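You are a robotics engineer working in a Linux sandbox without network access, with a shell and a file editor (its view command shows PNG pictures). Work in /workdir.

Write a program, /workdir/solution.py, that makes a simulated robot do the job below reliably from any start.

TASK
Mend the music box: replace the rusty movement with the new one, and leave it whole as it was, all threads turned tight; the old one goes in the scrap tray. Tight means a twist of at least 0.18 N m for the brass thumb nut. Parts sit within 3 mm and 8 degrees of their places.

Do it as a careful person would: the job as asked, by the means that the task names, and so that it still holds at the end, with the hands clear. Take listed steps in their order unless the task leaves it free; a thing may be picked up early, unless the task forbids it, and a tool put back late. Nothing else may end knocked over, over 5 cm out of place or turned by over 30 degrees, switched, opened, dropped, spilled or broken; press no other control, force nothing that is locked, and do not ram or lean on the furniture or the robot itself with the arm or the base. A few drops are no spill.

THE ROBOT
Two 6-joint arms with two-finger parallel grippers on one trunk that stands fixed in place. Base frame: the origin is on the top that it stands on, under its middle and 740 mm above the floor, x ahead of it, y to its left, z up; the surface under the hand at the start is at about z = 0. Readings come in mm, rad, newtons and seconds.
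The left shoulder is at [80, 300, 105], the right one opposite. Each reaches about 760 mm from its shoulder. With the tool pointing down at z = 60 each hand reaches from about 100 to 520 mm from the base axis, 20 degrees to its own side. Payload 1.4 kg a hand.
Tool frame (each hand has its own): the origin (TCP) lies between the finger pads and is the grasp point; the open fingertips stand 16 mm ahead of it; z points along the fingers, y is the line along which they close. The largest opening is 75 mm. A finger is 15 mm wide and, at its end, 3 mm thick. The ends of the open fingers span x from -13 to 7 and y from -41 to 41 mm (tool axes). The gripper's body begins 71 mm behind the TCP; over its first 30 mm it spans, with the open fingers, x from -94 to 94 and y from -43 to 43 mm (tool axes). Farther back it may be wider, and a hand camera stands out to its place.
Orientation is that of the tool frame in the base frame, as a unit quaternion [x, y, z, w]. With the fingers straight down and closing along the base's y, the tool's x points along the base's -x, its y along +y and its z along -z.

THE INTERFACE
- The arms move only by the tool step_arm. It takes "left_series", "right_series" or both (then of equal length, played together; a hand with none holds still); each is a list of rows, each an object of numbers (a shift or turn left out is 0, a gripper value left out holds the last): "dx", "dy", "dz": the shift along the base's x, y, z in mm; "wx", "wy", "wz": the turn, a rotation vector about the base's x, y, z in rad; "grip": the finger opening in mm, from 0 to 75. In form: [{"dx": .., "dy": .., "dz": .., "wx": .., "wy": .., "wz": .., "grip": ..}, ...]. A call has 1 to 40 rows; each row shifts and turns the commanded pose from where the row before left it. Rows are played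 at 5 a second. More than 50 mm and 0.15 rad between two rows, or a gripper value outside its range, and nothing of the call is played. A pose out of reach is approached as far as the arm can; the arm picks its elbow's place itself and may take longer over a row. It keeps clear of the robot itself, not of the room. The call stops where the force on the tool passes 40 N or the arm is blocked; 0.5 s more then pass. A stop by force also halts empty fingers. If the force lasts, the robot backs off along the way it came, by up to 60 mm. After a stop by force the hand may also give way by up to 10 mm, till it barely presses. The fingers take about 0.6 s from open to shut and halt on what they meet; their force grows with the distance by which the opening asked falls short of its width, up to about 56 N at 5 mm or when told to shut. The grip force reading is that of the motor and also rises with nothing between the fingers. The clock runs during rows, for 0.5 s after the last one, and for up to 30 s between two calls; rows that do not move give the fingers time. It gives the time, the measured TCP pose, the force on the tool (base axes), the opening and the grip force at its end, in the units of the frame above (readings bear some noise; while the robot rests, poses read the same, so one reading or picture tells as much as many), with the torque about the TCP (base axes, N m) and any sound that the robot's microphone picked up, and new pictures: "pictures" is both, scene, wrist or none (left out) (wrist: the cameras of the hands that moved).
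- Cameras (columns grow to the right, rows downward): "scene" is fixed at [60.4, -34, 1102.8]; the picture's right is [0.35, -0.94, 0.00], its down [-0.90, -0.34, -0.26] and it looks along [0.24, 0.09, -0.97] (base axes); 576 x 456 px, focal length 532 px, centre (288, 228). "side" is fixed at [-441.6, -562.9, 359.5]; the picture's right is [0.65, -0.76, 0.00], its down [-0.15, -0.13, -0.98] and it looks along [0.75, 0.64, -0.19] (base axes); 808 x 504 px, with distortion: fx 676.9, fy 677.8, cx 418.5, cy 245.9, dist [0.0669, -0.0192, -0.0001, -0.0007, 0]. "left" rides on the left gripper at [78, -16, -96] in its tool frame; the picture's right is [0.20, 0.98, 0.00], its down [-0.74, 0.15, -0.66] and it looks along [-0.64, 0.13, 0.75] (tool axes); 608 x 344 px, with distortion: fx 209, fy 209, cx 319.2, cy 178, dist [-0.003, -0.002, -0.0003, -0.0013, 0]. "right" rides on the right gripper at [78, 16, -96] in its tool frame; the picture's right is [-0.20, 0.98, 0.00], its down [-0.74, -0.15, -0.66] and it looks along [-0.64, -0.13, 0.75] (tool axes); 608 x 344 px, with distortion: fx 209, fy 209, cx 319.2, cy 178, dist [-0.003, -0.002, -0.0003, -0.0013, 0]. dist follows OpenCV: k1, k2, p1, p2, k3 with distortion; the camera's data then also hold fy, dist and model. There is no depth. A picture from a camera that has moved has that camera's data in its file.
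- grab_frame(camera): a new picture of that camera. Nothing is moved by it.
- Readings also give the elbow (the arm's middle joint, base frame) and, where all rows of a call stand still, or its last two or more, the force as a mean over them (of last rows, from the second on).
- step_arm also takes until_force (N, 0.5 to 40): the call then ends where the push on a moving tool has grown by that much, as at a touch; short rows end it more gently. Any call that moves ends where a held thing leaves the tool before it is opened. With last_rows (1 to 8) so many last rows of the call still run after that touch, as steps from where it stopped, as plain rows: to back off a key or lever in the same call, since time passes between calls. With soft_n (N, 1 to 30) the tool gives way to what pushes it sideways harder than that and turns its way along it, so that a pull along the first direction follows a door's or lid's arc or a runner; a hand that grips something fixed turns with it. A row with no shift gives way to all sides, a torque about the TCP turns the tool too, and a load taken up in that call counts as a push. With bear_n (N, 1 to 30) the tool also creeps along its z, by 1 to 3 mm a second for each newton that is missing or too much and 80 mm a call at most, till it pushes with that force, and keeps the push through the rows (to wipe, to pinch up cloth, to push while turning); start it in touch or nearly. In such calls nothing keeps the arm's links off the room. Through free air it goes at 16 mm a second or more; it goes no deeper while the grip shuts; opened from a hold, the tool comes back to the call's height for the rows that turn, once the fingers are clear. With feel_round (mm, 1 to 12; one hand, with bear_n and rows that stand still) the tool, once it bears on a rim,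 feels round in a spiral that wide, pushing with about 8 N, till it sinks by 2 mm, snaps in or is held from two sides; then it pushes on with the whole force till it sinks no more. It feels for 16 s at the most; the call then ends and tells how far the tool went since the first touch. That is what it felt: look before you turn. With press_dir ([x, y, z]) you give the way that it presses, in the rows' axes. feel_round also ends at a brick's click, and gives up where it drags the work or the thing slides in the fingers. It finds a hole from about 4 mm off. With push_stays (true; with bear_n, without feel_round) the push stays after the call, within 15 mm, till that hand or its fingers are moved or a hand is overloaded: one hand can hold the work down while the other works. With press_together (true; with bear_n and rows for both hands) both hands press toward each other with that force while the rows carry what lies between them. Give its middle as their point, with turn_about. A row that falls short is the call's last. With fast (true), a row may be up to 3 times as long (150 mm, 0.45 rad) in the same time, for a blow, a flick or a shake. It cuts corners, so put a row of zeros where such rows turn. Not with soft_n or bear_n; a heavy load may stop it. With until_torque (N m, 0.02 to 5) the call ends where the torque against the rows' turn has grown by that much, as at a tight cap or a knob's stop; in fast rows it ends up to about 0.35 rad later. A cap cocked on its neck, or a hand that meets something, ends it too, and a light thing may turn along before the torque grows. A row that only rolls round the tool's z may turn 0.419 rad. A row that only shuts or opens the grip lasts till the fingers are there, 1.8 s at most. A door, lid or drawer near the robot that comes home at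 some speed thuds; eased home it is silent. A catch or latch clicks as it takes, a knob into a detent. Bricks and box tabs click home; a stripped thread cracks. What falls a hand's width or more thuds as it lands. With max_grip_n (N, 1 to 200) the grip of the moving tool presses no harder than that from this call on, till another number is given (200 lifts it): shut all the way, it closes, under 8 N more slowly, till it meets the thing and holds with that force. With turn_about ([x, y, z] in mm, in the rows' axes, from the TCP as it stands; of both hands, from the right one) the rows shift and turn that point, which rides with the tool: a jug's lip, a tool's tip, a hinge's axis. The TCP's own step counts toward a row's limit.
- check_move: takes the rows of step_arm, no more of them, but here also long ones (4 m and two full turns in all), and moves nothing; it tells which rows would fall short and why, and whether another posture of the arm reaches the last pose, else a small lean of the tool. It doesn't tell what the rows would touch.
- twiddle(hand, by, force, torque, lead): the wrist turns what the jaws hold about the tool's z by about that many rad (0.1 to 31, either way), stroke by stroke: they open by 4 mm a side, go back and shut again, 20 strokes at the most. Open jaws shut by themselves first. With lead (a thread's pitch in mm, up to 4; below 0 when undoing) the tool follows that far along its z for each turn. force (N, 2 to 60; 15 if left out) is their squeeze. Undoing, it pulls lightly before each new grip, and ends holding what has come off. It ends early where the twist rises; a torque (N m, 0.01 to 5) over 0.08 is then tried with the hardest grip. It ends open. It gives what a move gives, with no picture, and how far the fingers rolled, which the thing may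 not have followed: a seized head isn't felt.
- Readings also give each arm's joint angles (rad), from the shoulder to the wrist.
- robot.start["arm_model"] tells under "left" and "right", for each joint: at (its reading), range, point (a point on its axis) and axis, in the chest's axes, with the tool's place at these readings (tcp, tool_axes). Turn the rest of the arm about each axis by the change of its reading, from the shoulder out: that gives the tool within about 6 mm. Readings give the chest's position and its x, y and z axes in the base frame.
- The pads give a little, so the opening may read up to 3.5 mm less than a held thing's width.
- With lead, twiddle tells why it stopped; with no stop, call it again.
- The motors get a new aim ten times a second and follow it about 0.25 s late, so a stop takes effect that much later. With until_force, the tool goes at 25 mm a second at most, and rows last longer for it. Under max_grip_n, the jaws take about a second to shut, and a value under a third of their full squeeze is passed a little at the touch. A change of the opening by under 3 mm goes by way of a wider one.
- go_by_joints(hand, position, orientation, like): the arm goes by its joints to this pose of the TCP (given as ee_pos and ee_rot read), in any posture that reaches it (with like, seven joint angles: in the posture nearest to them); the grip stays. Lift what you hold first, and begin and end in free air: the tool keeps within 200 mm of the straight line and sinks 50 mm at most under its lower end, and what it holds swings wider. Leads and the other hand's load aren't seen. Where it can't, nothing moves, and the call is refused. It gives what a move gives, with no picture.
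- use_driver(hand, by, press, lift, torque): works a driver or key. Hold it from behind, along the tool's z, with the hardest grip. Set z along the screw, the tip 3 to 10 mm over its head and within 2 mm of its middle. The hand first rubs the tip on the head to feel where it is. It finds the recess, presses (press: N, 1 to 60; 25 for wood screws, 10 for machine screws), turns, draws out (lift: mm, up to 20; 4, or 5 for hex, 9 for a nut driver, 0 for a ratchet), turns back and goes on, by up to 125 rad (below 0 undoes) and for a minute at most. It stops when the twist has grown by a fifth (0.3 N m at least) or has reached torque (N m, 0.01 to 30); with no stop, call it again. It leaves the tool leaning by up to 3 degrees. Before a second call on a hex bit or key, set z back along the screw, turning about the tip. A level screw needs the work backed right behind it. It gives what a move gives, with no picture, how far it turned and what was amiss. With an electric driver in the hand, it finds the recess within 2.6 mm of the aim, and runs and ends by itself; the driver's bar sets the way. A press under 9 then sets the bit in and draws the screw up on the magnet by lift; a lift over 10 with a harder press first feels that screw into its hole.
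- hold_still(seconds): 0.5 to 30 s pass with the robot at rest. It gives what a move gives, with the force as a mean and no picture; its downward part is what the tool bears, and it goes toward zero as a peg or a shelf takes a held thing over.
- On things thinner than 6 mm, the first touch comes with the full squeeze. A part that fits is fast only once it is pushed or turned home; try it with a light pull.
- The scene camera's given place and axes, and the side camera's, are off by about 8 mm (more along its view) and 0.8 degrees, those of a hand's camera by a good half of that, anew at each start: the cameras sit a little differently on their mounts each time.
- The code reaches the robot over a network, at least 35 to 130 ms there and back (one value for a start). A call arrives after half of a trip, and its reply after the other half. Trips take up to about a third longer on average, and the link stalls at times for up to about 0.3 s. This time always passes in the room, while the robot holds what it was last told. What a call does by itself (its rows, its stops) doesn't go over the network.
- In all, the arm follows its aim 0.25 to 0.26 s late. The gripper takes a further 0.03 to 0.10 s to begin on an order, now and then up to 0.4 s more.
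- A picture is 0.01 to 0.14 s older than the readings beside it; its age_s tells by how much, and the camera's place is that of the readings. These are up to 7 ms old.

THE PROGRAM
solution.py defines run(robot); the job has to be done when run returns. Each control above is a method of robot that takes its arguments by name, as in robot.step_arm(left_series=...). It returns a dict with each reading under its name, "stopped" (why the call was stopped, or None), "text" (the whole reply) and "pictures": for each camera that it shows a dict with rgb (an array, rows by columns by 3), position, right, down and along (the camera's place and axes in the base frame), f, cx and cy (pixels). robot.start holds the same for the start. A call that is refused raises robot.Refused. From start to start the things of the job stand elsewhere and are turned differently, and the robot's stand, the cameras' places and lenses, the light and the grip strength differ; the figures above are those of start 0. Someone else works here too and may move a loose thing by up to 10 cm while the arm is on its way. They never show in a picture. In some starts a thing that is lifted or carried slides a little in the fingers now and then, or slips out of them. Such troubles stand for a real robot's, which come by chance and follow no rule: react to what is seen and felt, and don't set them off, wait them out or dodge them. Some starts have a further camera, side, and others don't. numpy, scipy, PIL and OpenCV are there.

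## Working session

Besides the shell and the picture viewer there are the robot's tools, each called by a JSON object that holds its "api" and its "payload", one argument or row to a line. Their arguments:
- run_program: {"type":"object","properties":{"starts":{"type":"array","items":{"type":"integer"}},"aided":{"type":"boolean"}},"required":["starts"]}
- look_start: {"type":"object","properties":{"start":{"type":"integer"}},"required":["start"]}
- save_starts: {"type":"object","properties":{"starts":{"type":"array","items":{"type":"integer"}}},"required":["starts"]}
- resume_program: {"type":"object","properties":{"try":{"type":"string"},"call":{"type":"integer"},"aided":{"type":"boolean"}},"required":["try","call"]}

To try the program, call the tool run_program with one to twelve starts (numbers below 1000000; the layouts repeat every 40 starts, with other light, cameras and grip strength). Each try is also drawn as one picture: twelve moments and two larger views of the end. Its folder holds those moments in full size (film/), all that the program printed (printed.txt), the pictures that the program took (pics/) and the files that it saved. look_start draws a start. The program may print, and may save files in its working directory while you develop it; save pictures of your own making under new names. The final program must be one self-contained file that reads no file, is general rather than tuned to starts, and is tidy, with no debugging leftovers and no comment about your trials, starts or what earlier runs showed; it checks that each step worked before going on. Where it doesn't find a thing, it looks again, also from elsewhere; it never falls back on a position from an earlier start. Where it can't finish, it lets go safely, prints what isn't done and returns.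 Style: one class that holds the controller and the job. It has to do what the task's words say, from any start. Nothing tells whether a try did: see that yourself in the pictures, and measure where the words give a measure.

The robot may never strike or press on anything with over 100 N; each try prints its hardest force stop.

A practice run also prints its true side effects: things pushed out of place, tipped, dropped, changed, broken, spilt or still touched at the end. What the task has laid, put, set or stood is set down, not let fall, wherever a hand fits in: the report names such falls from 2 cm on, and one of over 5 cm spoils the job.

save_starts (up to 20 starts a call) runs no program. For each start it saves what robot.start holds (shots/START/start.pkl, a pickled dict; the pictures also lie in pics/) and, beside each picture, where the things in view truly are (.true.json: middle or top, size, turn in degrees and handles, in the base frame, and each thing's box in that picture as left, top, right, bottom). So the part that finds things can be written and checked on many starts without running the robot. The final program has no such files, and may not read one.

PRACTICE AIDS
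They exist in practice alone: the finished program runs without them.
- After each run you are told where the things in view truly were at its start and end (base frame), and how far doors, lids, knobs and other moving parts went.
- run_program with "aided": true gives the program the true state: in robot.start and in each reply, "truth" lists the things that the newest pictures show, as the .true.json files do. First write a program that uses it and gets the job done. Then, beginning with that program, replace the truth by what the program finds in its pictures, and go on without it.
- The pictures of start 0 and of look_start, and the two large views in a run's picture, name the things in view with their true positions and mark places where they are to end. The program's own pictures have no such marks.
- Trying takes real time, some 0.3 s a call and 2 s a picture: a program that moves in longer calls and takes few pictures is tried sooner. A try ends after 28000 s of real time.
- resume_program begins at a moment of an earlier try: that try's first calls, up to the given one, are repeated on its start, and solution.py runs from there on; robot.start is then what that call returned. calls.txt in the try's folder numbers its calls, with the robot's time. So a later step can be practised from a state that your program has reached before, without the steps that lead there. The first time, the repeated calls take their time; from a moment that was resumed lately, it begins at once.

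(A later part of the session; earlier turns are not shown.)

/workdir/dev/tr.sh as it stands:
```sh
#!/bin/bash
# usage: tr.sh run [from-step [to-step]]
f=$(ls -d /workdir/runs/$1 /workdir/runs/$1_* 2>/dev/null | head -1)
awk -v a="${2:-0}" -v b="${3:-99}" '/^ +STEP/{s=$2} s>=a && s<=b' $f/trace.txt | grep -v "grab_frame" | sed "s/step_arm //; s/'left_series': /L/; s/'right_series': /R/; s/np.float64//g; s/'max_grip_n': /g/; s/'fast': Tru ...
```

```bash
cd /workdir; W=330 dev/tr.sh 024_start54 7 7 | sed -n '25,62p' | grep -v "choose\|PRINT" | sed 's/left hand out of reach, approached as far as the arm can//' | cut -c1-250; echo; W=200 dev/tr.sh 024_start45 | grep -a -B7 -A8 PRINT | cut -c1-200
```

```text
    truth new [([119.0, -180.0, 42.0], -16.0, 0, 5.0)] est [ 127.5 -184.6   10.9] -14 board [237.7  83.9]
226 {L15} t 499.1 [99.2, -194.5, 67.9] F [-0.5, -1.0, -0.6] T [0.06, 0.02, 0.03] g 34.2 0.0  : row 14 (row 14: the arm would meet the robot's body; short by 5.0 mm and 0.0 rad)
227 {L8} t 502.8 [104.0, -192.0, 144.5] F [-0.1, -4.5, 1.2] T [0.04, -0.03, 0.05] g 34.2 0.0 
    look board 0.28 case 0.33 new 0.47 | tool [-131.2 -257.5  132.2]
    truth new [([119.0, -180.0, 42.0], -16.0, 0, 5.0)] est [ 127.4 -184.3   10.4] -14 board [237.6  83.9]
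229 {L16} t 506.7 [99.5, -192.5, 66.6] F [1.3, -5.7, 0.8] T [0.01, 0.06, -0.02] g 34.2 0.0  : row 15 (row 15: the arm would meet the robot's body; short by 6.0 mm and 0.0 rad)
230 {L2, g200} t 508.1 [99.7, -192.3, 66.5] F [0.2, -0.5, 0.0] T [-0.03, 0.03, -0.06] g 74.7 0.1 
231 {L23} t 513.1 [108.2, -157.2, 165.0] F [-0.3, -1.2, 0.9] T [0.06, -0.02, 0.0] g 74.7 0.1  : row 22 (row 22: the arm would meet the other arm; short by 3.0 mm and 0.105 rad)
232 {L2, g200} t 514.1 [108.2, -157.2, 164.8] F [0.0, 1.1, -0.3] T [-0.04, 0.0, 0.05] g 74.7 0.0 
233 {L4} t 515.5 [106.3, -157.0, 158.8] F [0.2, 5.4, -1.6] T [-0.04, 0.0, 0.0] g 74.7 0.1 
    look  | tool [-129.3 -220.9  148.8]
    spot left new movement True score 0.73 cpu 20 [ 126. -193.    7.] -13 tilt 4 truth [([119.0, -180.0, 42.0], -16.0, 0)]
    FOUND new movement on None
235 {L20} t 542.5 [96.0, -196.3, 125.8] F [0.1, -5.5, 1.4] T [0.0, 0.0, -0.01] g 33.8 0.0 
    look board 0.26 case 0.34 new 0.44 | tool [-139.  -261.5  112.8]
    truth new [([119.0, -180.0, 42.0], -16.0, 0, 5.0)] est [ 127.  -184.7   10.8] -14 board [237.7  84. ]
237 {L16} t 546.3 [99.9, -194.2, 68.0] F [1.9, -10.7, 2.1] T [0.07, 0.06, 0.07] g 33.8 0.0  : row 14 (row 14: the arm would meet the robot's body; short by 4.0 mm and 0.0 rad)
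238 {L7} t 550.1 [101.0, -190.8, 144.6] F [-1.1, 4.6, -1.4] T [0.02, -0.05, 0.0] g 33.8 0.2 
    look board 0.31 case 0.40 new 0.49 | tool [-133.8 -256.5  132.9]
    truth new [([119.0, -180.0, 42.0], -16.0, 0, 5.0)] est [ 127.  -184.3   10.3] -14 board [237.7  84. ]
240 {L16} t 554.1 [99.9, -193.0, 67.5] F [0.7, -5.9, 0.4] T [0.03, 0.0, -0.03] g 33.8 0.0  : row 15 (row 15: the arm would meet the robot's body; short by 6.0 mm and 0.0 rad)
241 {L2, g200} t 554.8 [99.9, -193.0, 67.5] F [0.5, -5.6, 1.2] T [0.05, 0.04, -0.03] g 33.8 0.0  : row 1 (row 1: the arm would meet the robot's body; short by 4.0 mm and 0.017 rad)
242 {L23} t 560.1 [109.5, -155.3, 161.3] F [0.2, 4.0, -1.8] T [-0.03, -0.02, 0.03] g 33.8 0.1 
    look board 0.39 | tool [-125.1 -218.   150.8]
    spot left new movement True score 0.72 cpu 19 [ 127. -188.    6.] -14 tilt 1 truth [([119.0, -180.0, 42.0], -16.0, 0)]
    FOUND new movement on None

    truth dish [([311.0, 273.0, 6.0], 157.0, 0, 0.0)] est [309.2 278.2   0. ] 157 board [240.6  32.9]
    settled [0.88 0.37 0.57]
442 {L2, g25} t 895.2 [310.4, 273.3, 21.6] F [-1.4, -0.3, 0.2] T [0.02, 0.01, 0.01] g 52.4 22.3 
443 {L2, g200} t 896.8 [310.4, 272.8, 21.7] F [0.1, 0.5, -0.6] T [0.06, -0.03, 0.0] g 55.9 0.1 
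444 {L4} t 898.1 [310.2, 272.7, 16.4] F [-0.2, -0.1, 4.4] T [0.12, 0.09, 0.01] g 55.9 0.0 
445 {L2, g25} t 899.2 [309.5, 272.7, 16.6] F [0.5, -1.1, -0.1] T [0.02, -0.02, -0.01] g 52.5 20.8 
446 {L5} t 901.5 [309.3, 272.8, 38.4] F [-0.7, -0.8, -0.3] T [0.02, 0.02, 0.05] g 29.2 0.1 stopped in row 5 (left hand): the held thing left the tool
    PRINT Trying again: a move ended early: stopped in row 5 (left hand): the held thing left the tool
447 {L2, g200} t 902.8 [308.7, 271.7, 38.8] F [-0.2, 0.0, -0.3] T [0.02, -0.05, 0.0] g 75.0 0.0 
448 {L21} t 907.6 [266.6, 276.5, 151.3] F [2.2, -0.3, 0.6] T [-0.04, 0.02, 0.02] g 75.0 0.2 
    look board 0.49 case 0.65 cover 0.60 Lnut 0.20 | tool [ 26.2 247.4 153.5]
    spot left dish True score 0.61 cpu 2 [307. 278.  -0.] 157 tilt 0 truth [([307.0, 273.0, 6.0], 159.0, 0)]
    FOUND dish on None
    choose dish left yaw 1.44 lean 0.00
    choose dish left yaw 1.44 lean 0.00
450 {L22} t 915.7 [306.8, 274.1, 56.1] F [-0.8, -0.6, 1.8] T [0.01, 0.06, -0.04] g 72.1 0.0 
```

View /workdir/runs/024_start54/film.png

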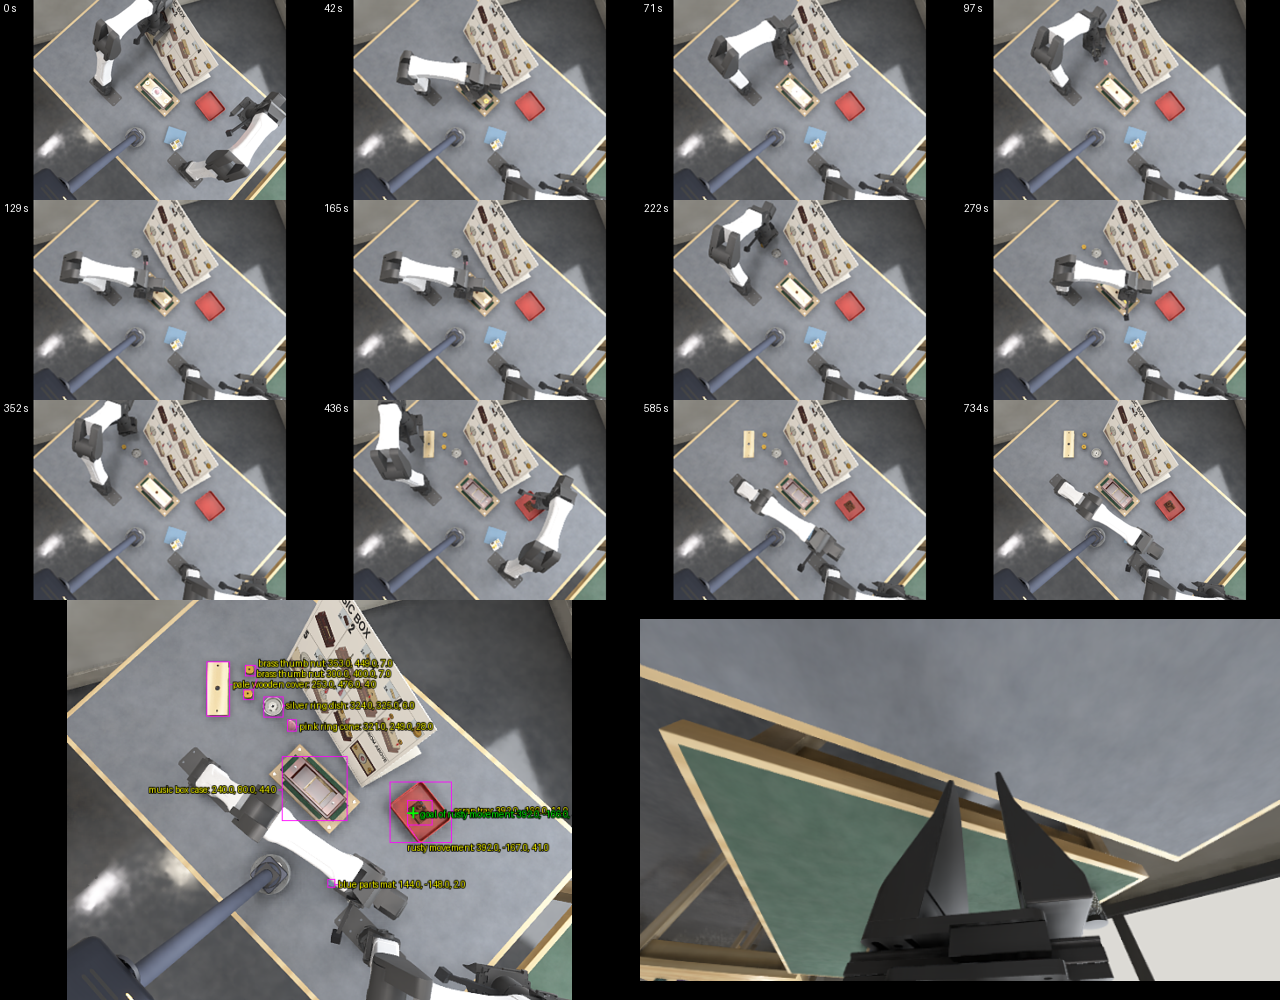

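```bash
cd /workdir; for d in runs/024* runs/020*; do echo -n "$(basename $d) "; W=200 dev/tr.sh $(basename $d) 13 13 | grep -a -A2 "g25}" | sed -n '4,6p;' | grep -a "^[0-9]" | sed 's/ t [0-9.]* / /; s/ T \[[^]]*\]//' | tr '\n' '|' | cut -c1-230; echo; done | grep -v "^$"; grep -a "in hand" runs/024_start3/trace.txt | awk '{k=""; for(i=1;i<=NF;i++) if($i=="in") k=i; print $(k+2),$(k+3),$(k+4),$(k+5)}' | tr '\n' ';' | cut -c1-900
```

```text
024_start3 456 {L2, g25} [402.7, 249.2, 15.8] F [-1.6, -0.2, 0.6] g 52.5 24.5 |457 {L5} [402.8, 248.7, 33.8] F [0.8, 0.9, -2.0] g 52.5 24.8 |
024_start30 452 {R2, g25} [392.0, -357.3, 16.3] F [-2.3, 1.1, 0.1] g 52.6 20.8 |453 {R5} [392.5, -358.4, 34.7] F [0.0, 0.9, -2.9] g 52.6 20.8 |
024_start44 466 {L2, g25} [333.1, 270.3, 16.5] F [1.0, -0.5, 1.0] g 52.2 21.6 |467 {L5} [332.7, 270.5, 33.3] F [0.1, -0.3, -3.0] g 52.2 21.1 |
024_start45 445 {L2, g25} [309.5, 272.7, 16.6] F [0.5, -1.1, -0.1] g 52.5 20.8 |446 {L5} [309.3, 272.8, 38.4] F [-0.7, -0.8, -0.3] g 29.2 0.1 stopped in row 5 (left hand): the held thing left the tool|
024_start46 456 {L2, g25} [281.0, 317.4, 16.7] F [-1.0, 0.8, 0.6] g 52.4 20.8 |457 {L5} [279.8, 317.4, 38.2] F [-0.2, -0.2, -0.2] g 28.4 0.1 stopped in row 5 (left hand): the held thing left the tool|
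024_start47 531 {L2, g25} [422.2, 211.6, 16.7] F [-1.5, 0.8, 1.2] g 52.6 19.8 |532 {L5} [422.0, 212.0, 33.9] F [0.6, 0.1, -2.3] g 52.6 20.8 |
024_start48 469 {L2, g25} [408.3, 267.8, 18.9] F [-4.2, 0.6, -0.1] g 53.1 22.4 |470 {L5} [408.3, 267.4, 38.7] F [1.1, 0.4, -1.8] g 53.1 22.3 |
024_start50 444 {L2, g25} [322.3, 271.5, 18.0] F [-0.2, -0.4, 0.3] g 52.4 20.6 |445 {L5} [322.0, 271.8, 36.9] F [0.0, -0.2, -1.7] g 52.4 20.9 |
024_start51 474 {L2, g25} [388.3, 350.1, 16.4] F [0.5, 1.0, -0.3] g 52.4 21.2 |475 {L5} [389.4, 351.8, 36.9] F [-2.7, -1.9, -1.9] g 52.4 20.8 |
024_start53 466 {L2, g25} [316.8, 266.5, 19.5] F [1.4, 0.1, -0.1] g 52.4 23.2 |467 {L5} [317.0, 266.4, 41.1] F [0.5, 0.2, -1.8] g 52.4 23.3 |
024_start54 
024_start55 446 {L2, g25} [300.3, 246.8, 15.8] F [2.3, -0.3, 0.0] g 53.1 21.4 |447 {L5} [301.7, 246.9, 37.7] F [0.5, -0.3, -1.7] g 53.1 21.6 |
020_start12 446 {R2, g25} [209.6, -149.7, 17.1] F [0.4, 0.1, 0.5] g 52.4 23.4 |447 {R5} [208.9, -150.5, 36.9] F [0.7, 0.3, -2.4] g 52.4 23.5 |
020_start28 481 {L2, g25} [228.2, 184.2, 15.1] F [1.1, -0.5, 0.1] g 52.5 22.3 |482 {L5} [231.1, 181.7, 39.7] F [1.0, -1.7, -1.5] g 52.5 22.0 |
020_start3 
020_start9 603 {R2, g25} [302.1, -327.7, 14.6] F [2.8, 1.1, -0.7] g 52.4 21.8 |604 {R5} [301.1, -328.0, 32.5] F [0.6, -0.4, -2.4] g 52.4 21.6 |
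[-0.9 0.1 19. ];[-0.9 0.1 18.9] tilt;[ 0.3 0.1 15.6];[ 0.3 0.1 15.6];[-1.9 0.3 18.1] tilt;[-2. 0.2 18. ];[ 0.1 0.1 17.;[ 0.3 -0. 16.8];[-0.3 0. 16.6] tilt;[-0.4 -0.1 16.6] tilt;[ -8.8 -10.8 37.6];[ -8.9 -10.7 37.6];[ -8.9 -10.7 37.6];[-6.6 9.8 39.9] tilt;[-6.2 9.9 39.6] tilt;[-6. 9.9 39.5] tilt;[-5.9 10. 39.5] tilt;[-5.9 9.9 39.5] tilt;[-5.9 9.9 39.6] tilt;[-0. -0.1 16.5] tilt;[-0.1 -0. 16.5] tilt;[-0.2 0. 16.5] tilt;[-0.1 0. 16.5] tilt;[-0.1 0.1 16.5] tilt;[-0.1 0.1 16.6] tilt;[-0.2 -0. 20.7] tilt;[-0.2 0.1 20.8] tilt;[-0.3 0.1 20.9] tilt;[-0.3 0.1 20.9] tilt;[ 0.4 -0. 19.7];[ 0.3 0.1 19.8];[ 0.3 0.1 19.9];[ 0.2 0.1 20.;[-0.8 -0.2 15.5] tilt;[-0.7 -0.2 15.7] tilt;[-0.7 -0.2 15.8] tilt;[-0.7 -0.2 15.8] tilt;[-1. 0.1 20.5] tilt;[-1. 0. 20.5] tilt;[-1.1 0. 20.5] tilt;[-1.1 0.1 20.4] tilt;
```

```bash
cd /workdir; W=170 dev/tr.sh 020_start9 7 7 | grep -a -B4 "held thing left" | grep -a "^[0-9]" | head -4; echo; W=170 dev/tr.sh 017_start3 5 5| grep -a -B4 "held thing left" | grep -a "^[0-9]" | head -5; echo;  W=170 dev/tr.sh 017_start30 5 5| grep -a -B3 "held thing left" | grep -a "^[0-9]" | head -4; echo; W=210 dev/tr.sh 024_start47 8 8 | sed 's/ T \[[^]]*\]//' | grep -av "settled\|choose" | sed -n '22,75p'
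```

```text
218 {R2, g35} t 437.6 [208.6, -324.5, 38.8] F [-0.6, 0.7, -0.5] T [0.02, 0.03, 0.0] g 11.2 34.4 
219 {R5} t 439.2 [208.7, -323.9, 56.6] F [0.3, -1.8, -3.6] T [0.01, -0.07, 0.07] g 11.2 34.1 
221 {R40} t 441.7 [213.9, -322.0, 133.6] F [0.8, -0.8, 1.0] T [0.0, 0.01, 0.0] g 0.0 43.2 stopped in row 8 (right hand): the held thing left the tool

168 {L9} t 379.0 [343.7, 79.4, 120.8] F [-1.6, 2.1, -2.4] T [-0.01, -0.06, -0.01] g 57.3 25.8 
170 {L33} t 381.5 [368.3, 135.7, 132.3] F [-6.2, 4.3, -2.9] T [0.01, -0.06, -0.05] g 37.1 0.0 stopped in row 8 (left hand): the held thing left the tool

182 {R7} t 386.7 [286.9, -11.8, 74.5] F [-1.3, -1.4, 0.0] T [-0.06, 0.01, -0.03] g 74.9 0.0 
183 {R2, g25} t 388.6 [286.6, -12.0, 75.0] F [-1.6, -0.5, -1.1] T [-0.02, -0.03, 0.01] g 57.7 23.1 
184 {R9} t 390.9 [285.5, -11.9, 117.0] F [3.5, 4.3, 2.4] T [-0.08, -0.01, 0.02] g 34.3 0.0 stopped in row 9 (right hand): the held thing left the tool

263 {L4} t 544.9 [334.2, 17.7, 117.3] F [2.8, -2.6, 1.2] g 57.1 26.0 
    look board 0.36 cover 0.56 | tool [  1.5  -2.  116.9] held [ 1.4 -0.8 99.5] in hand [ 1.1  0.1 17.4] tilt 0.5
    truth cover [([341.0, 110.0, 102.0], -90.0, 1, 98.0)] est [329.1  34.5  99.5] 0 board [327.3  35. ]
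265 {L7} t 547.2 [333.0, 18.8, 114.8] F [-3.1, 2.6, -2.3] g 57.1 25.6 
266 {L7} t 549.2 [333.5, 17.8, 117.5] F [0.1, -0.6, 1.2] g 57.1 26.5 
267 {L7} t 551.2 [334.0, 16.8, 118.7] F [-0.4, -0.3, -0.2] g 57.1 26.0 
268 {L7} t 553.2 [332.9, 16.7, 116.6] F [-0.9, -0.3, 0.1] g 57.1 26.0 
    look board 0.44 cover 0.39 | tool [ -0.3  -2.9 116.1] held [-0.4 -1.7 98.8] in hand [ 1.2  0.1 17.3] tilt 0.3
    truth cover [([339.0, 108.0, 102.0], -90.0, 0, 98.0)] est [327.3  33.7  98.8] 0 board [327.3  35.1]
270 {L7} t 555.4 [333.4, 17.8, 116.4] F [-1.7, 1.5, -0.4] g 57.1 26.3 
271 {L7} t 557.4 [333.1, 16.5, 117.6] F [-0.2, -0.1, 1.6] g 57.1 26.4 
272 {L7} t 559.4 [333.4, 16.9, 116.7] F [-1.8, 1.0, -0.7] g 57.1 26.5 
273 {L7} t 561.4 [334.1, 16.3, 114.8] F [3.4, -5.2, 5.4] g 57.1 25.7 
274 {L2} t 562.4 [333.3, 17.2, 119.9] F [-4.2, 3.7, -1.5] g 57.1 25.9 
275 {L7} t 564.4 [334.0, 17.5, 116.8] F [-1.4, 0.8, -0.1] g 57.1 25.7 
    look board 0.51 cover 0.49 | tool [  0.9  -2.2 116.5] held [ 0.9 -0.4 99.2] in hand [ 1.7  0.1 17.3] tilt 0.5
    truth cover [([340.0, 109.0, 102.0], -90.0, 0, 98.0)] est [328.6  34.9  99.2] 0 board [327.3  35.1]
277 {L7} t 566.8 [333.8, 16.5, 118.7] F [-0.5, -0.2, 0.2] g 57.1 26.5 
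278 {L9} t 569.2 [333.8, 15.8, 114.5] F [3.1, -4.7, 6.2] g 57.1 25.8 
279 {L2} t 570.2 [332.8, 17.9, 117.3] F [-2.6, 4.2, -1.8] g 57.1 25.8 
280 {L7} t 572.2 [335.3, 16.2, 115.6] F [-2.2, 2.2, -1.1] g 57.1 25.9 
281 {L7} t 574.2 [335.4, 15.9, 114.8] F [2.0, -2.7, 4.9] g 57.1 25.8 
282 {L2} t 575.2 [334.4, 17.7, 119.8] F [-2.5, 4.6, -1.7] g 57.1 26.7 
283 {L7} t 577.2 [334.3, 18.3, 118.0] F [-0.4, -0.7, 0.2] g 57.1 25.9 
284 {L8} t 579.5 [333.8, 19.3, 109.7] F [3.3, -5.2, 2.0] g 57.1 26.2 
285 {L4} t 580.9 [332.4, 17.9, 94.1] F [1.8, -1.1, 0.1] g 57.1 26.5 
    look board 0.51 cover 0.44 | tool [ 0.1 -1.2 92.9] held [-0.1  0.7 75.5] in hand [ 1.7  0.  17.4] tilt 0.7
    truth cover [([339.0, 111.0, 79.0], -90.0, 1, 75.0)] est [327.5  36.   75.5] 0 board [327.3  35.1]
287 {L7} t 583.2 [333.2, 18.2, 96.6] F [-1.7, 1.1, -0.9] g 57.1 26.4 
288 {L7} t 585.2 [332.2, 16.7, 97.1] F [0.7, -0.8, 2.1] g 57.1 25.7 
289 {L7} t 587.2 [333.2, 17.0, 94.6] F [-0.6, 0.4, -0.3] g 57.1 26.0 
290 {L7} t 589.2 [333.9, 15.1, 95.4] F [-0.1, -0.2, 0.5] g 57.1 26.1 
    look board 0.57 cover 0.49 | tool [ 1.  -4.1 94.2] held [ 0.9 -2.2 77.2] in hand [ 1.7  0.1 17.1] tilt 0.5
    truth cover [([340.0, 107.0, 80.0], -90.0, 0, 76.0)] est [328.5  33.2  77.2] 0 board [327.3  35.1]
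292 {L7} t 591.5 [333.1, 15.3, 95.1] F [-0.2, -0.2, 1.4] g 57.1 26.1 
293 {L7} t 593.5 [333.9, 16.4, 94.6] F [-0.9, 0.7, 1.0] g 57.1 26.3 
294 {L8} t 595.7 [333.4, 17.3, 82.8] F [2.8, -3.1, 3.5] g 57.1 26.3 
295 {L5} t 597.3 [333.1, 18.5, 80.6] F [-0.1, -0.8, 7.5] g 57.1 26.2 
296 {L12} t 600.4 [333.1, 17.8, 81.0] F [-2.1, 3.9, 4.1] g 57.1 26.3 
297 {L12} t 603.5 [333.1, 18.0, 80.8] F [-4.1, 4.4, 3.9] g 57.1 25.9 
298 {L12} t 606.5 [333.0, 18.2, 80.9] F [1.4, -2.7, 8.6] g 57.1 26.3 
299 {L12} t 609.5 [333.2, 18.2, 81.2] F [1.3, -1.9, 7.5] g 57.1 25.9 
300 {L2, g200} t 610.7 [333.1, 18.7, 82.2] F [1.8, -2.0, 1.1] g 71.8 0.0 
301 {L4} t 612.1 [332.7, 20.0, 99.1] F [-1.7, 1.6, -1.6] g 71.8 0.0 
    look board 0.47 case 0.13 new 0.15 cover 0.23 | tool [-0.4 -0.  97.9]
    truth cover [([343.0, 137.0, 50.0], -100.0, 36, 0.0)] est [330.2  36.7  53.3] -1 board [327.3  35.1]
303 {L24} t 618.0 [281.6, -3.9, 153.7] F [2.5, -3.0, 1.7] g 71.8 0.0 
    look board 0.47 case 0.26 new 0.10 cover 0.03 | tool [-53.6 -25.2 149. ]
    truth cover [([343.0, 137.0, 50.0], -100.0, 36, 0.0)] est [330.2  36.6  53.3] -1 board [327.3  35. ]
305 {L25} t 624.1 [361.5, 79.2, 154.4] F [1.5, -1.8, 1.1] g 71.8 0.0 
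    look board 0.41 case 0.18 new 0.20 cover 0.01 | tool [ 26.5  56.7 152.5]
    truth cover [([343.0, 137.0, 50.0], -100.0, 36, 0.0)] est [330.1  36.6  53.3] -1 board [327.3  35. ]
    OFF cover [ 1.83  2.4  -0.73 -1.34  4.62 -0.68]
    PRINT Trying again: the cover doesn't sit in its place
```

{"api": "save_starts", "payload": {
  "starts": [56,57,58,59,60,61,62,63,64,65,66,67,68,69,70,71,72,73,74,75]
}}

```text
shots/56: start.pkl, pics/000_scene.true.json, pics/000_right.true.json, pics/000_left.true.json, pics/000_side.true.json
shots/57: start.pkl, pics/000_scene.true.json, pics/000_right.true.json, pics/000_left.true.json, pics/000_side.true.json
shots/58: start.pkl, pics/000_scene.true.json, pics/000_right.true.json, pics/000_left.true.json, pics/000_side.true.json
shots/59: start.pkl, pics/000_scene.true.json, pics/000_right.true.json, pics/000_left.true.json, pics/000_side.true.json
shots/60: start.pkl, pics/000_scene.true.json, pics/000_right.true.json, pics/000_left.true.json, pics/000_side.true.json
shots/61: start.pkl, pics/000_scene.true.json, pics/000_right.true.json, pics/000_left.true.json, pics/000_side.true.json
shots/62: start.pkl, pics/000_scene.true.json, pics/000_right.true.json, pics/000_left.true.json, pics/000_side.true.json
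shots/63: start.pkl, pics/000_scene.true.json, pics/000_right.true.json, pics/000_left.true.json, pics/000_side.true.json
shots/64: start.pkl, pics/000_scene.true.json, pics/000_right.true.json, pics/000_left.true.json, pics/000_side.true.json
shots/65: start.pkl, pics/000_scene.true.json, pics/000_right.true.json, pics/000_left.true.json, pics/000_side.true.json
shots/66: start.pkl, pics/000_scene.true.json, pics/000_right.true.json, pics/000_left.true.json, pics/000_side.true.json
shots/67: start.pkl, pics/000_scene.true.json, pics/000_right.true.json, pics/000_left.true.json, pics/000_side.true.json
shots/68: start.pkl, pics/000_scene.true.json, pics/000_right.true.json, pics/000_left.true.json, pics/000_side.true.json
shots/69: start.pkl, pics/000_scene.true.json, pics/000_right.true.json, pics/000_left.true.json, pics/000_side.true.json
shots/70: start.pkl, pics/000_scene.true.json, pics/000_right.true.json, pics/000_left.true.json, pics/000_side.true.json
shots/71: start.pkl, pics/000_scene.true.json, pics/000_right.true.json, pics/000_left.true.json, pics/000_side.true.json
shots/72: start.pkl, pics/000_scene.true.json, pics/000_right.true.json, pics/000_left.true.json, pics/000_side.true.json
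shots/73: start.pkl, pics/000_scene.true.json, pics/000_right.true.json, pics/000_left.true.json, pics/000_side.true.json
shots/74: start.pkl, pics/000_scene.true.json, pics/000_right.true.json, pics/000_left.true.json, pics/000_side.true.json
shots/75: start.pkl, pics/000_scene.true.json, pics/000_right.true.json, pics/000_left.true.json, pics/000_side.true.json
```

```bash
cd /workdir; export OMP_NUM_THREADS=1; W=210 dev/tr.sh 024_start47 5 5 | grep -a "truth cover" | tail -2;  W=210 dev/tr.sh 024_start47 8 8 | sed 's/ T \[[^]]*\]//' | grep -av "settled\|choose" | sed -n '1,21p';  W=210 dev/tr.sh 024_start47 8 8 | sed 's/ T \[[^]]*\]//' | grep -av "settled" | sed -n '/PRINT/,$p' | head -42 | cut -c1-170; grep -a -n "grab_frame" runs/024_start47/trace.txt | awk -F'[: ]' '$2>245 && $2<266 {printf "%s ",$2}'
```

```text
    truth cover [([273.0, 267.0, 19.0], -91.0, 0, 15.0)] est [259.2 275.5  15.8] -0 board [328.1  35.5]
    truth cover [([273.0, 266.0, 4.0], -90.0, 0, 0.0)] est [257.8 272.1   0. ] -0 board [328.   35.7]
    STEP 8 fit the cover call 247 t 509.9 real 763 cpu 49
248 check_move {L7} every row is in reach
249 {R40} t 519.3 [186.5, -467.3, 154.2] F [2.7, -1.8, 1.7] g 25.0 0.2 
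250 check_move {L7} every row is in reach
251 {L33} t 526.6 [269.7, 257.3, 52.5] F [0.8, 0.5, 1.4] g 75.1 0.1 
    look cover 0.29 | tool [-67.5 231.9  53. ]
    truth cover [([268.0, 351.0, 4.0], -89.0, 0, 0.0)] est [256.3 272.5   0. ] 0 board [327.4  34.9]
    spot left cover True score 0.47 cpu 2 [256. 273.   0.] -1 tilt 0 truth [([268.0, 351.0, 4.0], -89.0, 0)]
253 {L7} t 531.1 [267.9, 263.2, 19.9] F [-0.6, 1.0, 0.4] g 75.1 0.0 
    look cover 0.46 | tool [-69.8 237.7  20.3]
    truth cover [([268.0, 351.0, 4.0], -89.0, 0, 0.0)] est [256.3 273.1   0. ] 1 board [327.3  35. ]
255 {L2, g30} t 533.4 [268.2, 263.2, 20.0] F [0.5, -1.2, -0.2] g 57.1 29.0 
256 {L2, g200} t 534.9 [268.2, 263.2, 20.0] F [1.8, -0.6, -0.4] g 60.8 0.0 
257 {L4} t 536.3 [268.1, 263.0, 17.5] F [0.0, 0.8, 6.3] g 60.8 0.0 
258 {L2, g30} t 537.5 [267.7, 263.5, 18.1] F [-0.6, -1.3, 0.3] g 57.1 25.8 
259 {L5} t 539.1 [267.4, 263.9, 39.2] F [-0.1, -0.2, -1.7] g 57.1 26.2 
    look cover 0.56 | tool [-70.7 238.4  39.3] held [-70.5 238.8  21.6] in hand [ 0.3  0.2 17.6] tilt 0.3
    truth cover [([267.0, 351.0, 24.0], -89.0, 1, 20.0)] est [255.8 273.5  21.3] 1 board [327.3  35. ]
261 {L16} t 543.2 [335.3, 17.2, 129.9] F [-3.9, 5.7, -2.9] g 57.1 26.2 
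    look board 0.47 cover 0.38 | tool [  2.9  -2.8 129.2] held [  3.   -1.9 111.7] in hand [ 1.1  0.1 17.5] tilt 0.9
    truth cover [([342.0, 109.0, 113.0], -90.0, 1, 108.0)] est [330.8  33.5 111.7] 1 board [327.3  35. ]
    PRINT Trying again: the cover doesn't sit in its place
    choose cover left yaw -1.58 lean 0.00
    choose cover left yaw -1.58 lean 0.00
307 {L12} t 627.7 [337.0, 21.8, 91.7] F [2.8, -2.4, 1.9] g 74.9 0.0 
    look board 0.43 case 0.20 new 0.21 cover 0.22 | tool [ 3.3  1.5 90. ]
309 {L5} t 629.7 [338.4, 21.0, 75.9] F [0.4, 0.3, 0.9] g 74.9 0.0 
    look board 0.37 case 0.24 new 0.14 cover 0.19 | tool [ 4.5  0.7 74.5]
311 {L2, g30} t 633.9 [337.2, 21.7, 76.8] F [-1.5, 3.3, 0.5] g 11.0 28.7 
312 {L2, g200} t 635.3 [337.0, 21.5, 76.9] F [0.1, -0.1, 0.2] g 75.1 0.1 
313 {L2} t 636.3 [337.1, 21.8, 72.8] F [0.8, -1.5, 1.6] g 75.1 0.1 
314 {L2, g30} t 639.9 [336.4, 23.8, 75.0] F [-3.1, 2.1, 0.1] g 11.2 26.7 
315 {L2, g200} t 641.3 [336.1, 24.1, 75.2] F [-0.9, 0.6, -0.9] g 74.5 0.0 
316 {L2} t 642.3 [335.2, 25.1, 69.0] F [-2.7, 3.0, -1.3] g 74.5 0.0 
317 {L2, g30} t 643.7 [334.7, 26.1, 69.1] F [-3.0, 2.3, -0.7] g 63.5 28.8 
318 {L2, g200} t 644.9 [335.4, 25.8, 69.2] F [1.0, -1.9, 0.9] g 75.1 0.1 
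319 {L2} t 645.9 [335.7, 25.9, 74.1] F [2.9, -3.5, -0.4] g 75.1 0.0 
    PRINT Trying again: the fingers didn't close on the cover
320 {L2, g200} t 646.9 [335.6, 26.0, 74.0] F [-0.5, 0.5, -0.8] g 75.1 0.1 
321 {L14} t 650.3 [308.8, 50.0, 151.1] F [2.2, -1.3, 0.6] g 75.1 0.0 
    look board 0.32 case 0.38 new 0.42 | tool [-26.3  28.3 150. ]
    spot left cover True score 0.72 cpu 17 [334. 140.  39.] -8 tilt 35 truth [([343.0, 137.0, 50.0], -100.0, 36)]
    FOUND cover on None
    choose cover left yaw -1.72 lean 0.00
    choose cover left yaw -1.72 lean 0.00
323 {L19} t 672.5 [344.5, 143.4, 98.6] F [0.0, 0.2, 1.4] g 75.1 0.1 
    look board 0.31 cover 0.56 | tool [  6.  118.6  94.4]
    truth cover [([343.0, 137.0, 50.0], -100.0, 36, 0.0)] est [330.6 140.2  45.8] -9 board [327.4  34.6]
325 {L7} t 674.8 [343.8, 142.5, 66.2] F [0.6, -0.8, 1.0] g 75.1 0.1 
    look board 0.26 cover 0.48 | tool [  4.9 117.7  62.1]
    truth cover [([343.0, 137.0, 50.0], -100.0, 36, 0.0)] est [330.5 140.2  45.9] -9 board [327.4  34.5]
327 {L2, g30} t 676.9 [343.1, 142.8, 66.7] F [-2.4, -0.5, -0.3] g 57.4 28.3 
328 {L2, g200} t 678.4 [342.5, 142.4, 66.6] F [-0.9, -0.7, -0.7] g 61.0 0.1 
329 {L4} t 679.9 [341.5, 137.4, 62.1] F [0.6, 0.4, 2.0] g 61.0 0.1 
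330 {L2, g30} t 681.0 [341.3, 137.3, 62.4] F [-0.6, 1.3, -0.5] g 57.4 29.3 
331 {L5} t 682.6 [341.0, 137.7, 82.7] F [0.6, 0.7, -2.5] g 57.4 28.8 
    look board 0.27 cover 0.44 | tool [  2.6 113.7  78.2] held [  1.3 106.6  66.4] in hand [ 0.9  0.2 13.8] tilt 35.8
    truth cover [([341.0, 138.0, 69.0], -99.0, 36, 20.0)] est [328.6 141.4  66. ] -10 board [327.4  34.6]
333 {L12} t 686.0 [331.5, 14.5, 124.5] F [1.5, -0.9, 1.6] g 57.4 29.1 
    look board 0.41 cover 0.81 | tool [ -1.1  -5.2 123.1] held [ -1.1  -4.3 109.2] in hand [ 0.9  0.1 13.8] tilt 0.9
    truth cover [([338.0, 25.0, 112.0], -90.0, 0, 108.0)] est [326.9  30.5 109.2] -0 board [327.4  34.5]
335 {L3} t 687.5 [332.3, 18.1, 114.4] F [3.1, -4.7, 0.4] g 57.4 28.2 
    look board 0.48 cover 0.79 | tool [ -1.3  -1.6 112.8] held [-1.3 -1.2 99. ] in hand [ 0.2  0.1 13.9] tilt 1.0
247 252 254 260 262 264 
```

```bash
cd /workdir; ls; wc -l src/*; cat src/a_geo.py
```

```text
__pycache__
alltruth.txt
dev
pics
runs
shots
solution.py
src
start0
v
  230 src/a_geo.py
  210 src/b_see.py
  188 src/c_model.py
  393 src/d_ctl.py
  547 src/e_job.py
 1568 total
import functools

import cv2
import numpy as np
from scipy.spatial.transform import Rotation

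# ---------------------------------------------------------------- poses

UP = np.array([0.0, 0.0, 1.0])


def turn(vector):
    return cv2.Rodrigues(np.asarray(vector, float))[0]


def turn_of(matrix):
    return Rotation.from_matrix(matrix[:3, :3]).as_rotvec()


def pose(place=(0, 0, 0), axes=None):
    out = np.eye(4)
    out[:3, 3] = place
    if axes is not None:
        out[:3, :3] = axes
    return out


def upright(place, yaw=0.0):
    return pose(place, turn(UP * yaw))


def pointing(place, yaw, lean=0.0):
    """A tool pose with the fingers down and the camera looking along the yaw; lean tips the fingers that way."""
    return pose(place, turn(UP * yaw) @ turn([0, np.pi - lean, 0]))


def raised(frame, by):
    return pose(UP * by) @ frame


def nudge(steps):
    """The poses for steps, each a shift and a rotation vector."""
    steps = np.array(steps, float)
    out = np.tile(np.eye(4), steps.shape[:-1] + (1, 1))
    out[..., :3, 3], out[..., :3, :3] = steps[..., :3], Rotation.from_rotvec(steps[..., 3:]).as_matrix()
    return out


def step_of(move):
    return np.r_[move[:3, 3], turn_of(move)]


def inv(frame):
    return pose(-frame[:3, :3].T @ frame[:3, 3], frame[:3, :3].T)


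def carried(frame):
    """Maps a small step of a parent to the step of what rides on it at this pose."""
    back = inv(frame)
    return np.block([[back[:3, :3], np.cross(back[:3, 3], back[:3, :3].T).T], [np.zeros((3, 3)), back[:3, :3]]])


def spread_of(sizes, frame=np.eye(4)):
    """The covariance for what rides at this pose on a parent that is unsure by these sizes."""
    return carried(frame) @ np.diag(np.square(sizes)) @ carried(frame).T


def apply(frame, points):
    return np.asarray(points, float) @ np.swapaxes(frame[..., :3, :3], -1, -2) + (
        frame[:, None, :3, 3] if frame.ndim == 3 else frame[:3, 3])


def unit(vectors):
    return vectors / (np.linalg.norm(vectors, axis=-1, keepdims=True) + 1e-9)


def wrap(angle):
    return (angle + np.pi) % (2 * np.pi) - np.pi


def heading(frame):
    return np.arctan2(frame[1, 0], frame[0, 0])


def tilt(frame):
    return np.arccos(np.clip(frame[2, 2], -1, 1))


def toward(yaw):
    return np.array([np.cos(yaw), np.sin(yaw), 0.0])


def grid(*axes):
    return np.stack(np.meshgrid(*axes, indexing="ij"), -1).reshape(-1, len(axes)).astype(float)


# ---------------------------------------------------------------- shapes

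PAINTS = dict(table=(118, 120, 126), board=(185, 160, 118), fence=(45, 88, 64), case=(72, 34, 30),
              cover=(230, 212, 168), brass=(195, 155, 52), pink=(195, 130, 148), finger=(34, 34, 34),
              tray=(190, 55, 50), mat=(120, 160, 195), dark=(55, 55, 60), screw=(215, 215, 215),
              rust=(105, 58, 38), rail=(165, 152, 110), paper=(205, 195, 175), metal=(150, 150, 150),
              plate=(150, 150, 150), mask=(0, 0, 0))
PLAIN = ("fence", "case", "finger", "dark", "pink", "rail", "tray", "paper", "mat", "rust", "plate")
OTHER_LIGHT = dict(PAINTS, pink=(120, 78, 92), **dict.fromkeys(("brass", "metal", "plate", "screw", "cover"), (250, 250, 245)))
PAINT = {name: index for index, name in enumerate(PAINTS)}
BARE = (PAINT["metal"], PAINT["plate"])


def tint(rgb):
    """Log brightness and two log colour ratios, so that a colour cast drops out of differences."""
    mix = np.array([[0.2, 1, 0.5], [0.2, -1, 0.5], [0.2, 0, -1]], np.float32)
    return np.log(np.asarray(rgb, np.float32) + 20) @ mix


TINTS = tint([list(PAINTS.values()), list(OTHER_LIGHT.values())])


def block(x0, x1, y0, y1, z0, z1, paint):
    ring = [(x0, y0), (x1, y0), (x1, y1), (x0, y1)]
    return np.array([(x, y, z0) for x, y in ring], float), np.array([(x, y, z1) for x, y in ring], float), paint


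def turned(r0, r1, z0, z1, paint, x=0.0, y=0.0, sides=24):
    angles = np.arange(sides) * 2 * np.pi / sides
    ring = np.c_[np.cos(angles), np.sin(angles), np.zeros(sides)] * (1 + 3.3 / sides ** 2)
    return ring * r0 + (x, y, z0), ring * r1 + (x, y, z1), paint


def moved(frame, solid):
    return apply(frame, solid[0]), apply(frame, solid[1]), solid[2]


def shape(solids, rings=()):
    """Faces and edges of a union of convex solids, each given as two rings of corners and a paint.
    Further rings, each a radius and a height, are lines that show in the top of the last solid."""
    normals, offsets, first, paints, patches, ends, sides, sharp = [], [], [], [], [], [], [], []
    for lower, upper, paint in solids:
        n, base = len(lower), len(paints)
        after = np.roll(np.arange(n), -1)
        normal = unit(np.vstack([np.cross(upper[after] - lower, upper - lower[after]),
                                 np.cross(lower[1] - lower[0], lower[2] - lower[1]),
                                 np.cross(upper[1] - upper[0], upper[2] - upper[1])]))
        centres = np.vstack([(lower + upper + lower[after] + upper[after]) / 4, lower[0], upper[0]])
        normal *= np.sign(((centres - (lower + upper).mean(0) / 2) * normal).sum(1))[:, None]
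        first.append(base)
        normals.append(normal)
        offsets.append((normal * centres).sum(1))
        paints += [PAINT[paint]] * (n + 2)
        walls = base + np.arange(n)
        own = list(walls if n == 4 else [base] * n) + [base + n, base + n + 1]
        patches += [1000 + PAINT[paint]] * (n + 2) if paint in PLAIN else own
        ends += [np.stack([lower, lower[after]], 1), np.stack([upper, upper[after]], 1),
                 np.stack([lower[after], upper[after]], 1)]
        sides += [np.c_[walls, [base + n] * n], np.c_[walls, [base + n + 1] * n], np.c_[walls, walls[after]]]
        sharp += [True] * (2 * n) + [n == 4] * n
    solid_edges = len(sharp)
    for size, height in rings:
        ring = turned(size, size, height, height, "")[0]
        ends.append(np.stack([ring, np.roll(ring, -1, 0)], 1))
        sides.append(np.full((len(ring), 2), len(paints) - 1))
        sharp += [True] * len(ring)
    corners = [np.vstack(solid[:2]) for solid in solids]
    return dict(normals=np.vstack(normals), offsets=np.concatenate(offsets), first=np.array(first),
                paints=np.array(paints), patches=np.array(patches), ends=np.vstack(ends), sides=np.vstack(sides),
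                sharp=np.array(sharp), drawn=np.arange(len(sharp)) >= solid_edges,
                corners=corners, low=np.vstack(corners).min(0), high=np.vstack(corners).max(0))


def cast(things, rays):
    """Depth, paint and patch of what rays from the camera meet first; things are (shape, pose in the camera)."""
    depth = np.full(len(rays), np.inf)
    paint = np.full(len(rays), PAINT["table"])
    patch = np.full(len(rays), -1)
    for number, (body, frame) in enumerate(things):
        eye, local = inv(frame)[:3, 3], rays @ frame[:3, :3] + 1e-12
        bounds = (np.array([body["low"], body["high"]])[:, None] - eye) / local
        tried = np.flatnonzero(bounds.min(0).max(1) < bounds.max(0).min(1))
        slope = (local[tried] @ body["normals"].T).astype(np.float32) + 1e-12
        reach = (body["offsets"] - body["normals"] @ eye).astype(np.float32) / slope
        enter = np.where(slope < 0, reach, -np.inf)
        near = np.maximum.reduceat(enter, body["first"], axis=1)
        far = np.minimum.reduceat(np.where(slope > 0, reach, np.inf), body["first"], axis=1)
        near = np.where((near < far) & (near > 0), near, np.inf).min(1)
        first = near < depth[tried]
        hit, face = tried[first], (enter[first] == near[first, None]).argmax(1)
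        depth[hit], paint[hit], patch[hit] = near[first], body["paints"][face], body["patches"][face] + 10000 * number
    return depth, paint, patch


def gap(points, things):
    """About the least distance from points to things, which are (shape, pose); 50 at most."""
    least, points = 50.0, points.reshape(-1, 3)
    for body, frame in things:
        local = apply(inv(frame), points)
        local = local[((local > body["low"] - max(least, 0)) & (local < body["high"] + max(least, 0))).all(1)]
        if len(local):
            outside = local @ body["normals"].T - body["offsets"]
            least = min(least, np.maximum.reduceat(outside, body["first"], axis=1).min())
    return least


def relief(things, centre, size=300):
    """A function that gives the height of these things at points near a centre."""
    back, cells = inv(pose(centre + UP * 5e4, np.diag([1.0, -1, -1]))), grid(*2 * [np.arange(-size, size, 2)])
    depth = cast([(body, back @ frame) for body, frame in things], np.c_[cells * (1, -1) / 5e4, np.ones(len(cells))])[0]
    heights = cv2.dilate(np.maximum(5e4 - depth, 0).reshape(size, size), np.ones((2, 2)))

    def height(points):
        index = np.clip((points[..., :2] - centre[:2] + size + 2) / 2, 0, size - 1).astype(int)
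        return heights[index[..., 0], index[..., 1]]

    return height


def let_fall(points, frames, height):
    """Where a thing of these points comes to rest below each of these alike poses, in groups that are alike again."""
    middle, own = points.mean(0), turn(UP * heading(frames[0]))
    places, axes, each = apply(frames, [middle]), frames[:, :3, :3], np.arange(len(frames))
    if height(apply(frames, points)).max() > 0:
        for size in (0.35, 0.35, 0.17, 0.08, 0.04):
            tips = nudge(grid([0], [0], [0], [0, -size, size], [0, -size, size], [0]))[:, None, :3, :3]
            tried = own @ tips @ own.T @ axes
            offsets = (points - middle) @ np.swapaxes(tried, -1, -2)
            level = (height(places + offsets) - offsets[..., 2]).max(-1)
            axes, places[:, 0, 2] = tried[level.argmin(0), each], level.min(0)
    frames = frames.copy()
    frames[:, :3, :3], frames[:, :3, 3] = axes, places[:, 0] - axes @ middle
    groups = np.unique(np.round(np.c_[axes[:, 2] * 3, places[:, 0, 2] / 15]), axis=0, return_inverse=True)[1].ravel()
    return [frames[groups == group] for group in range(groups.max() + 1)]
```

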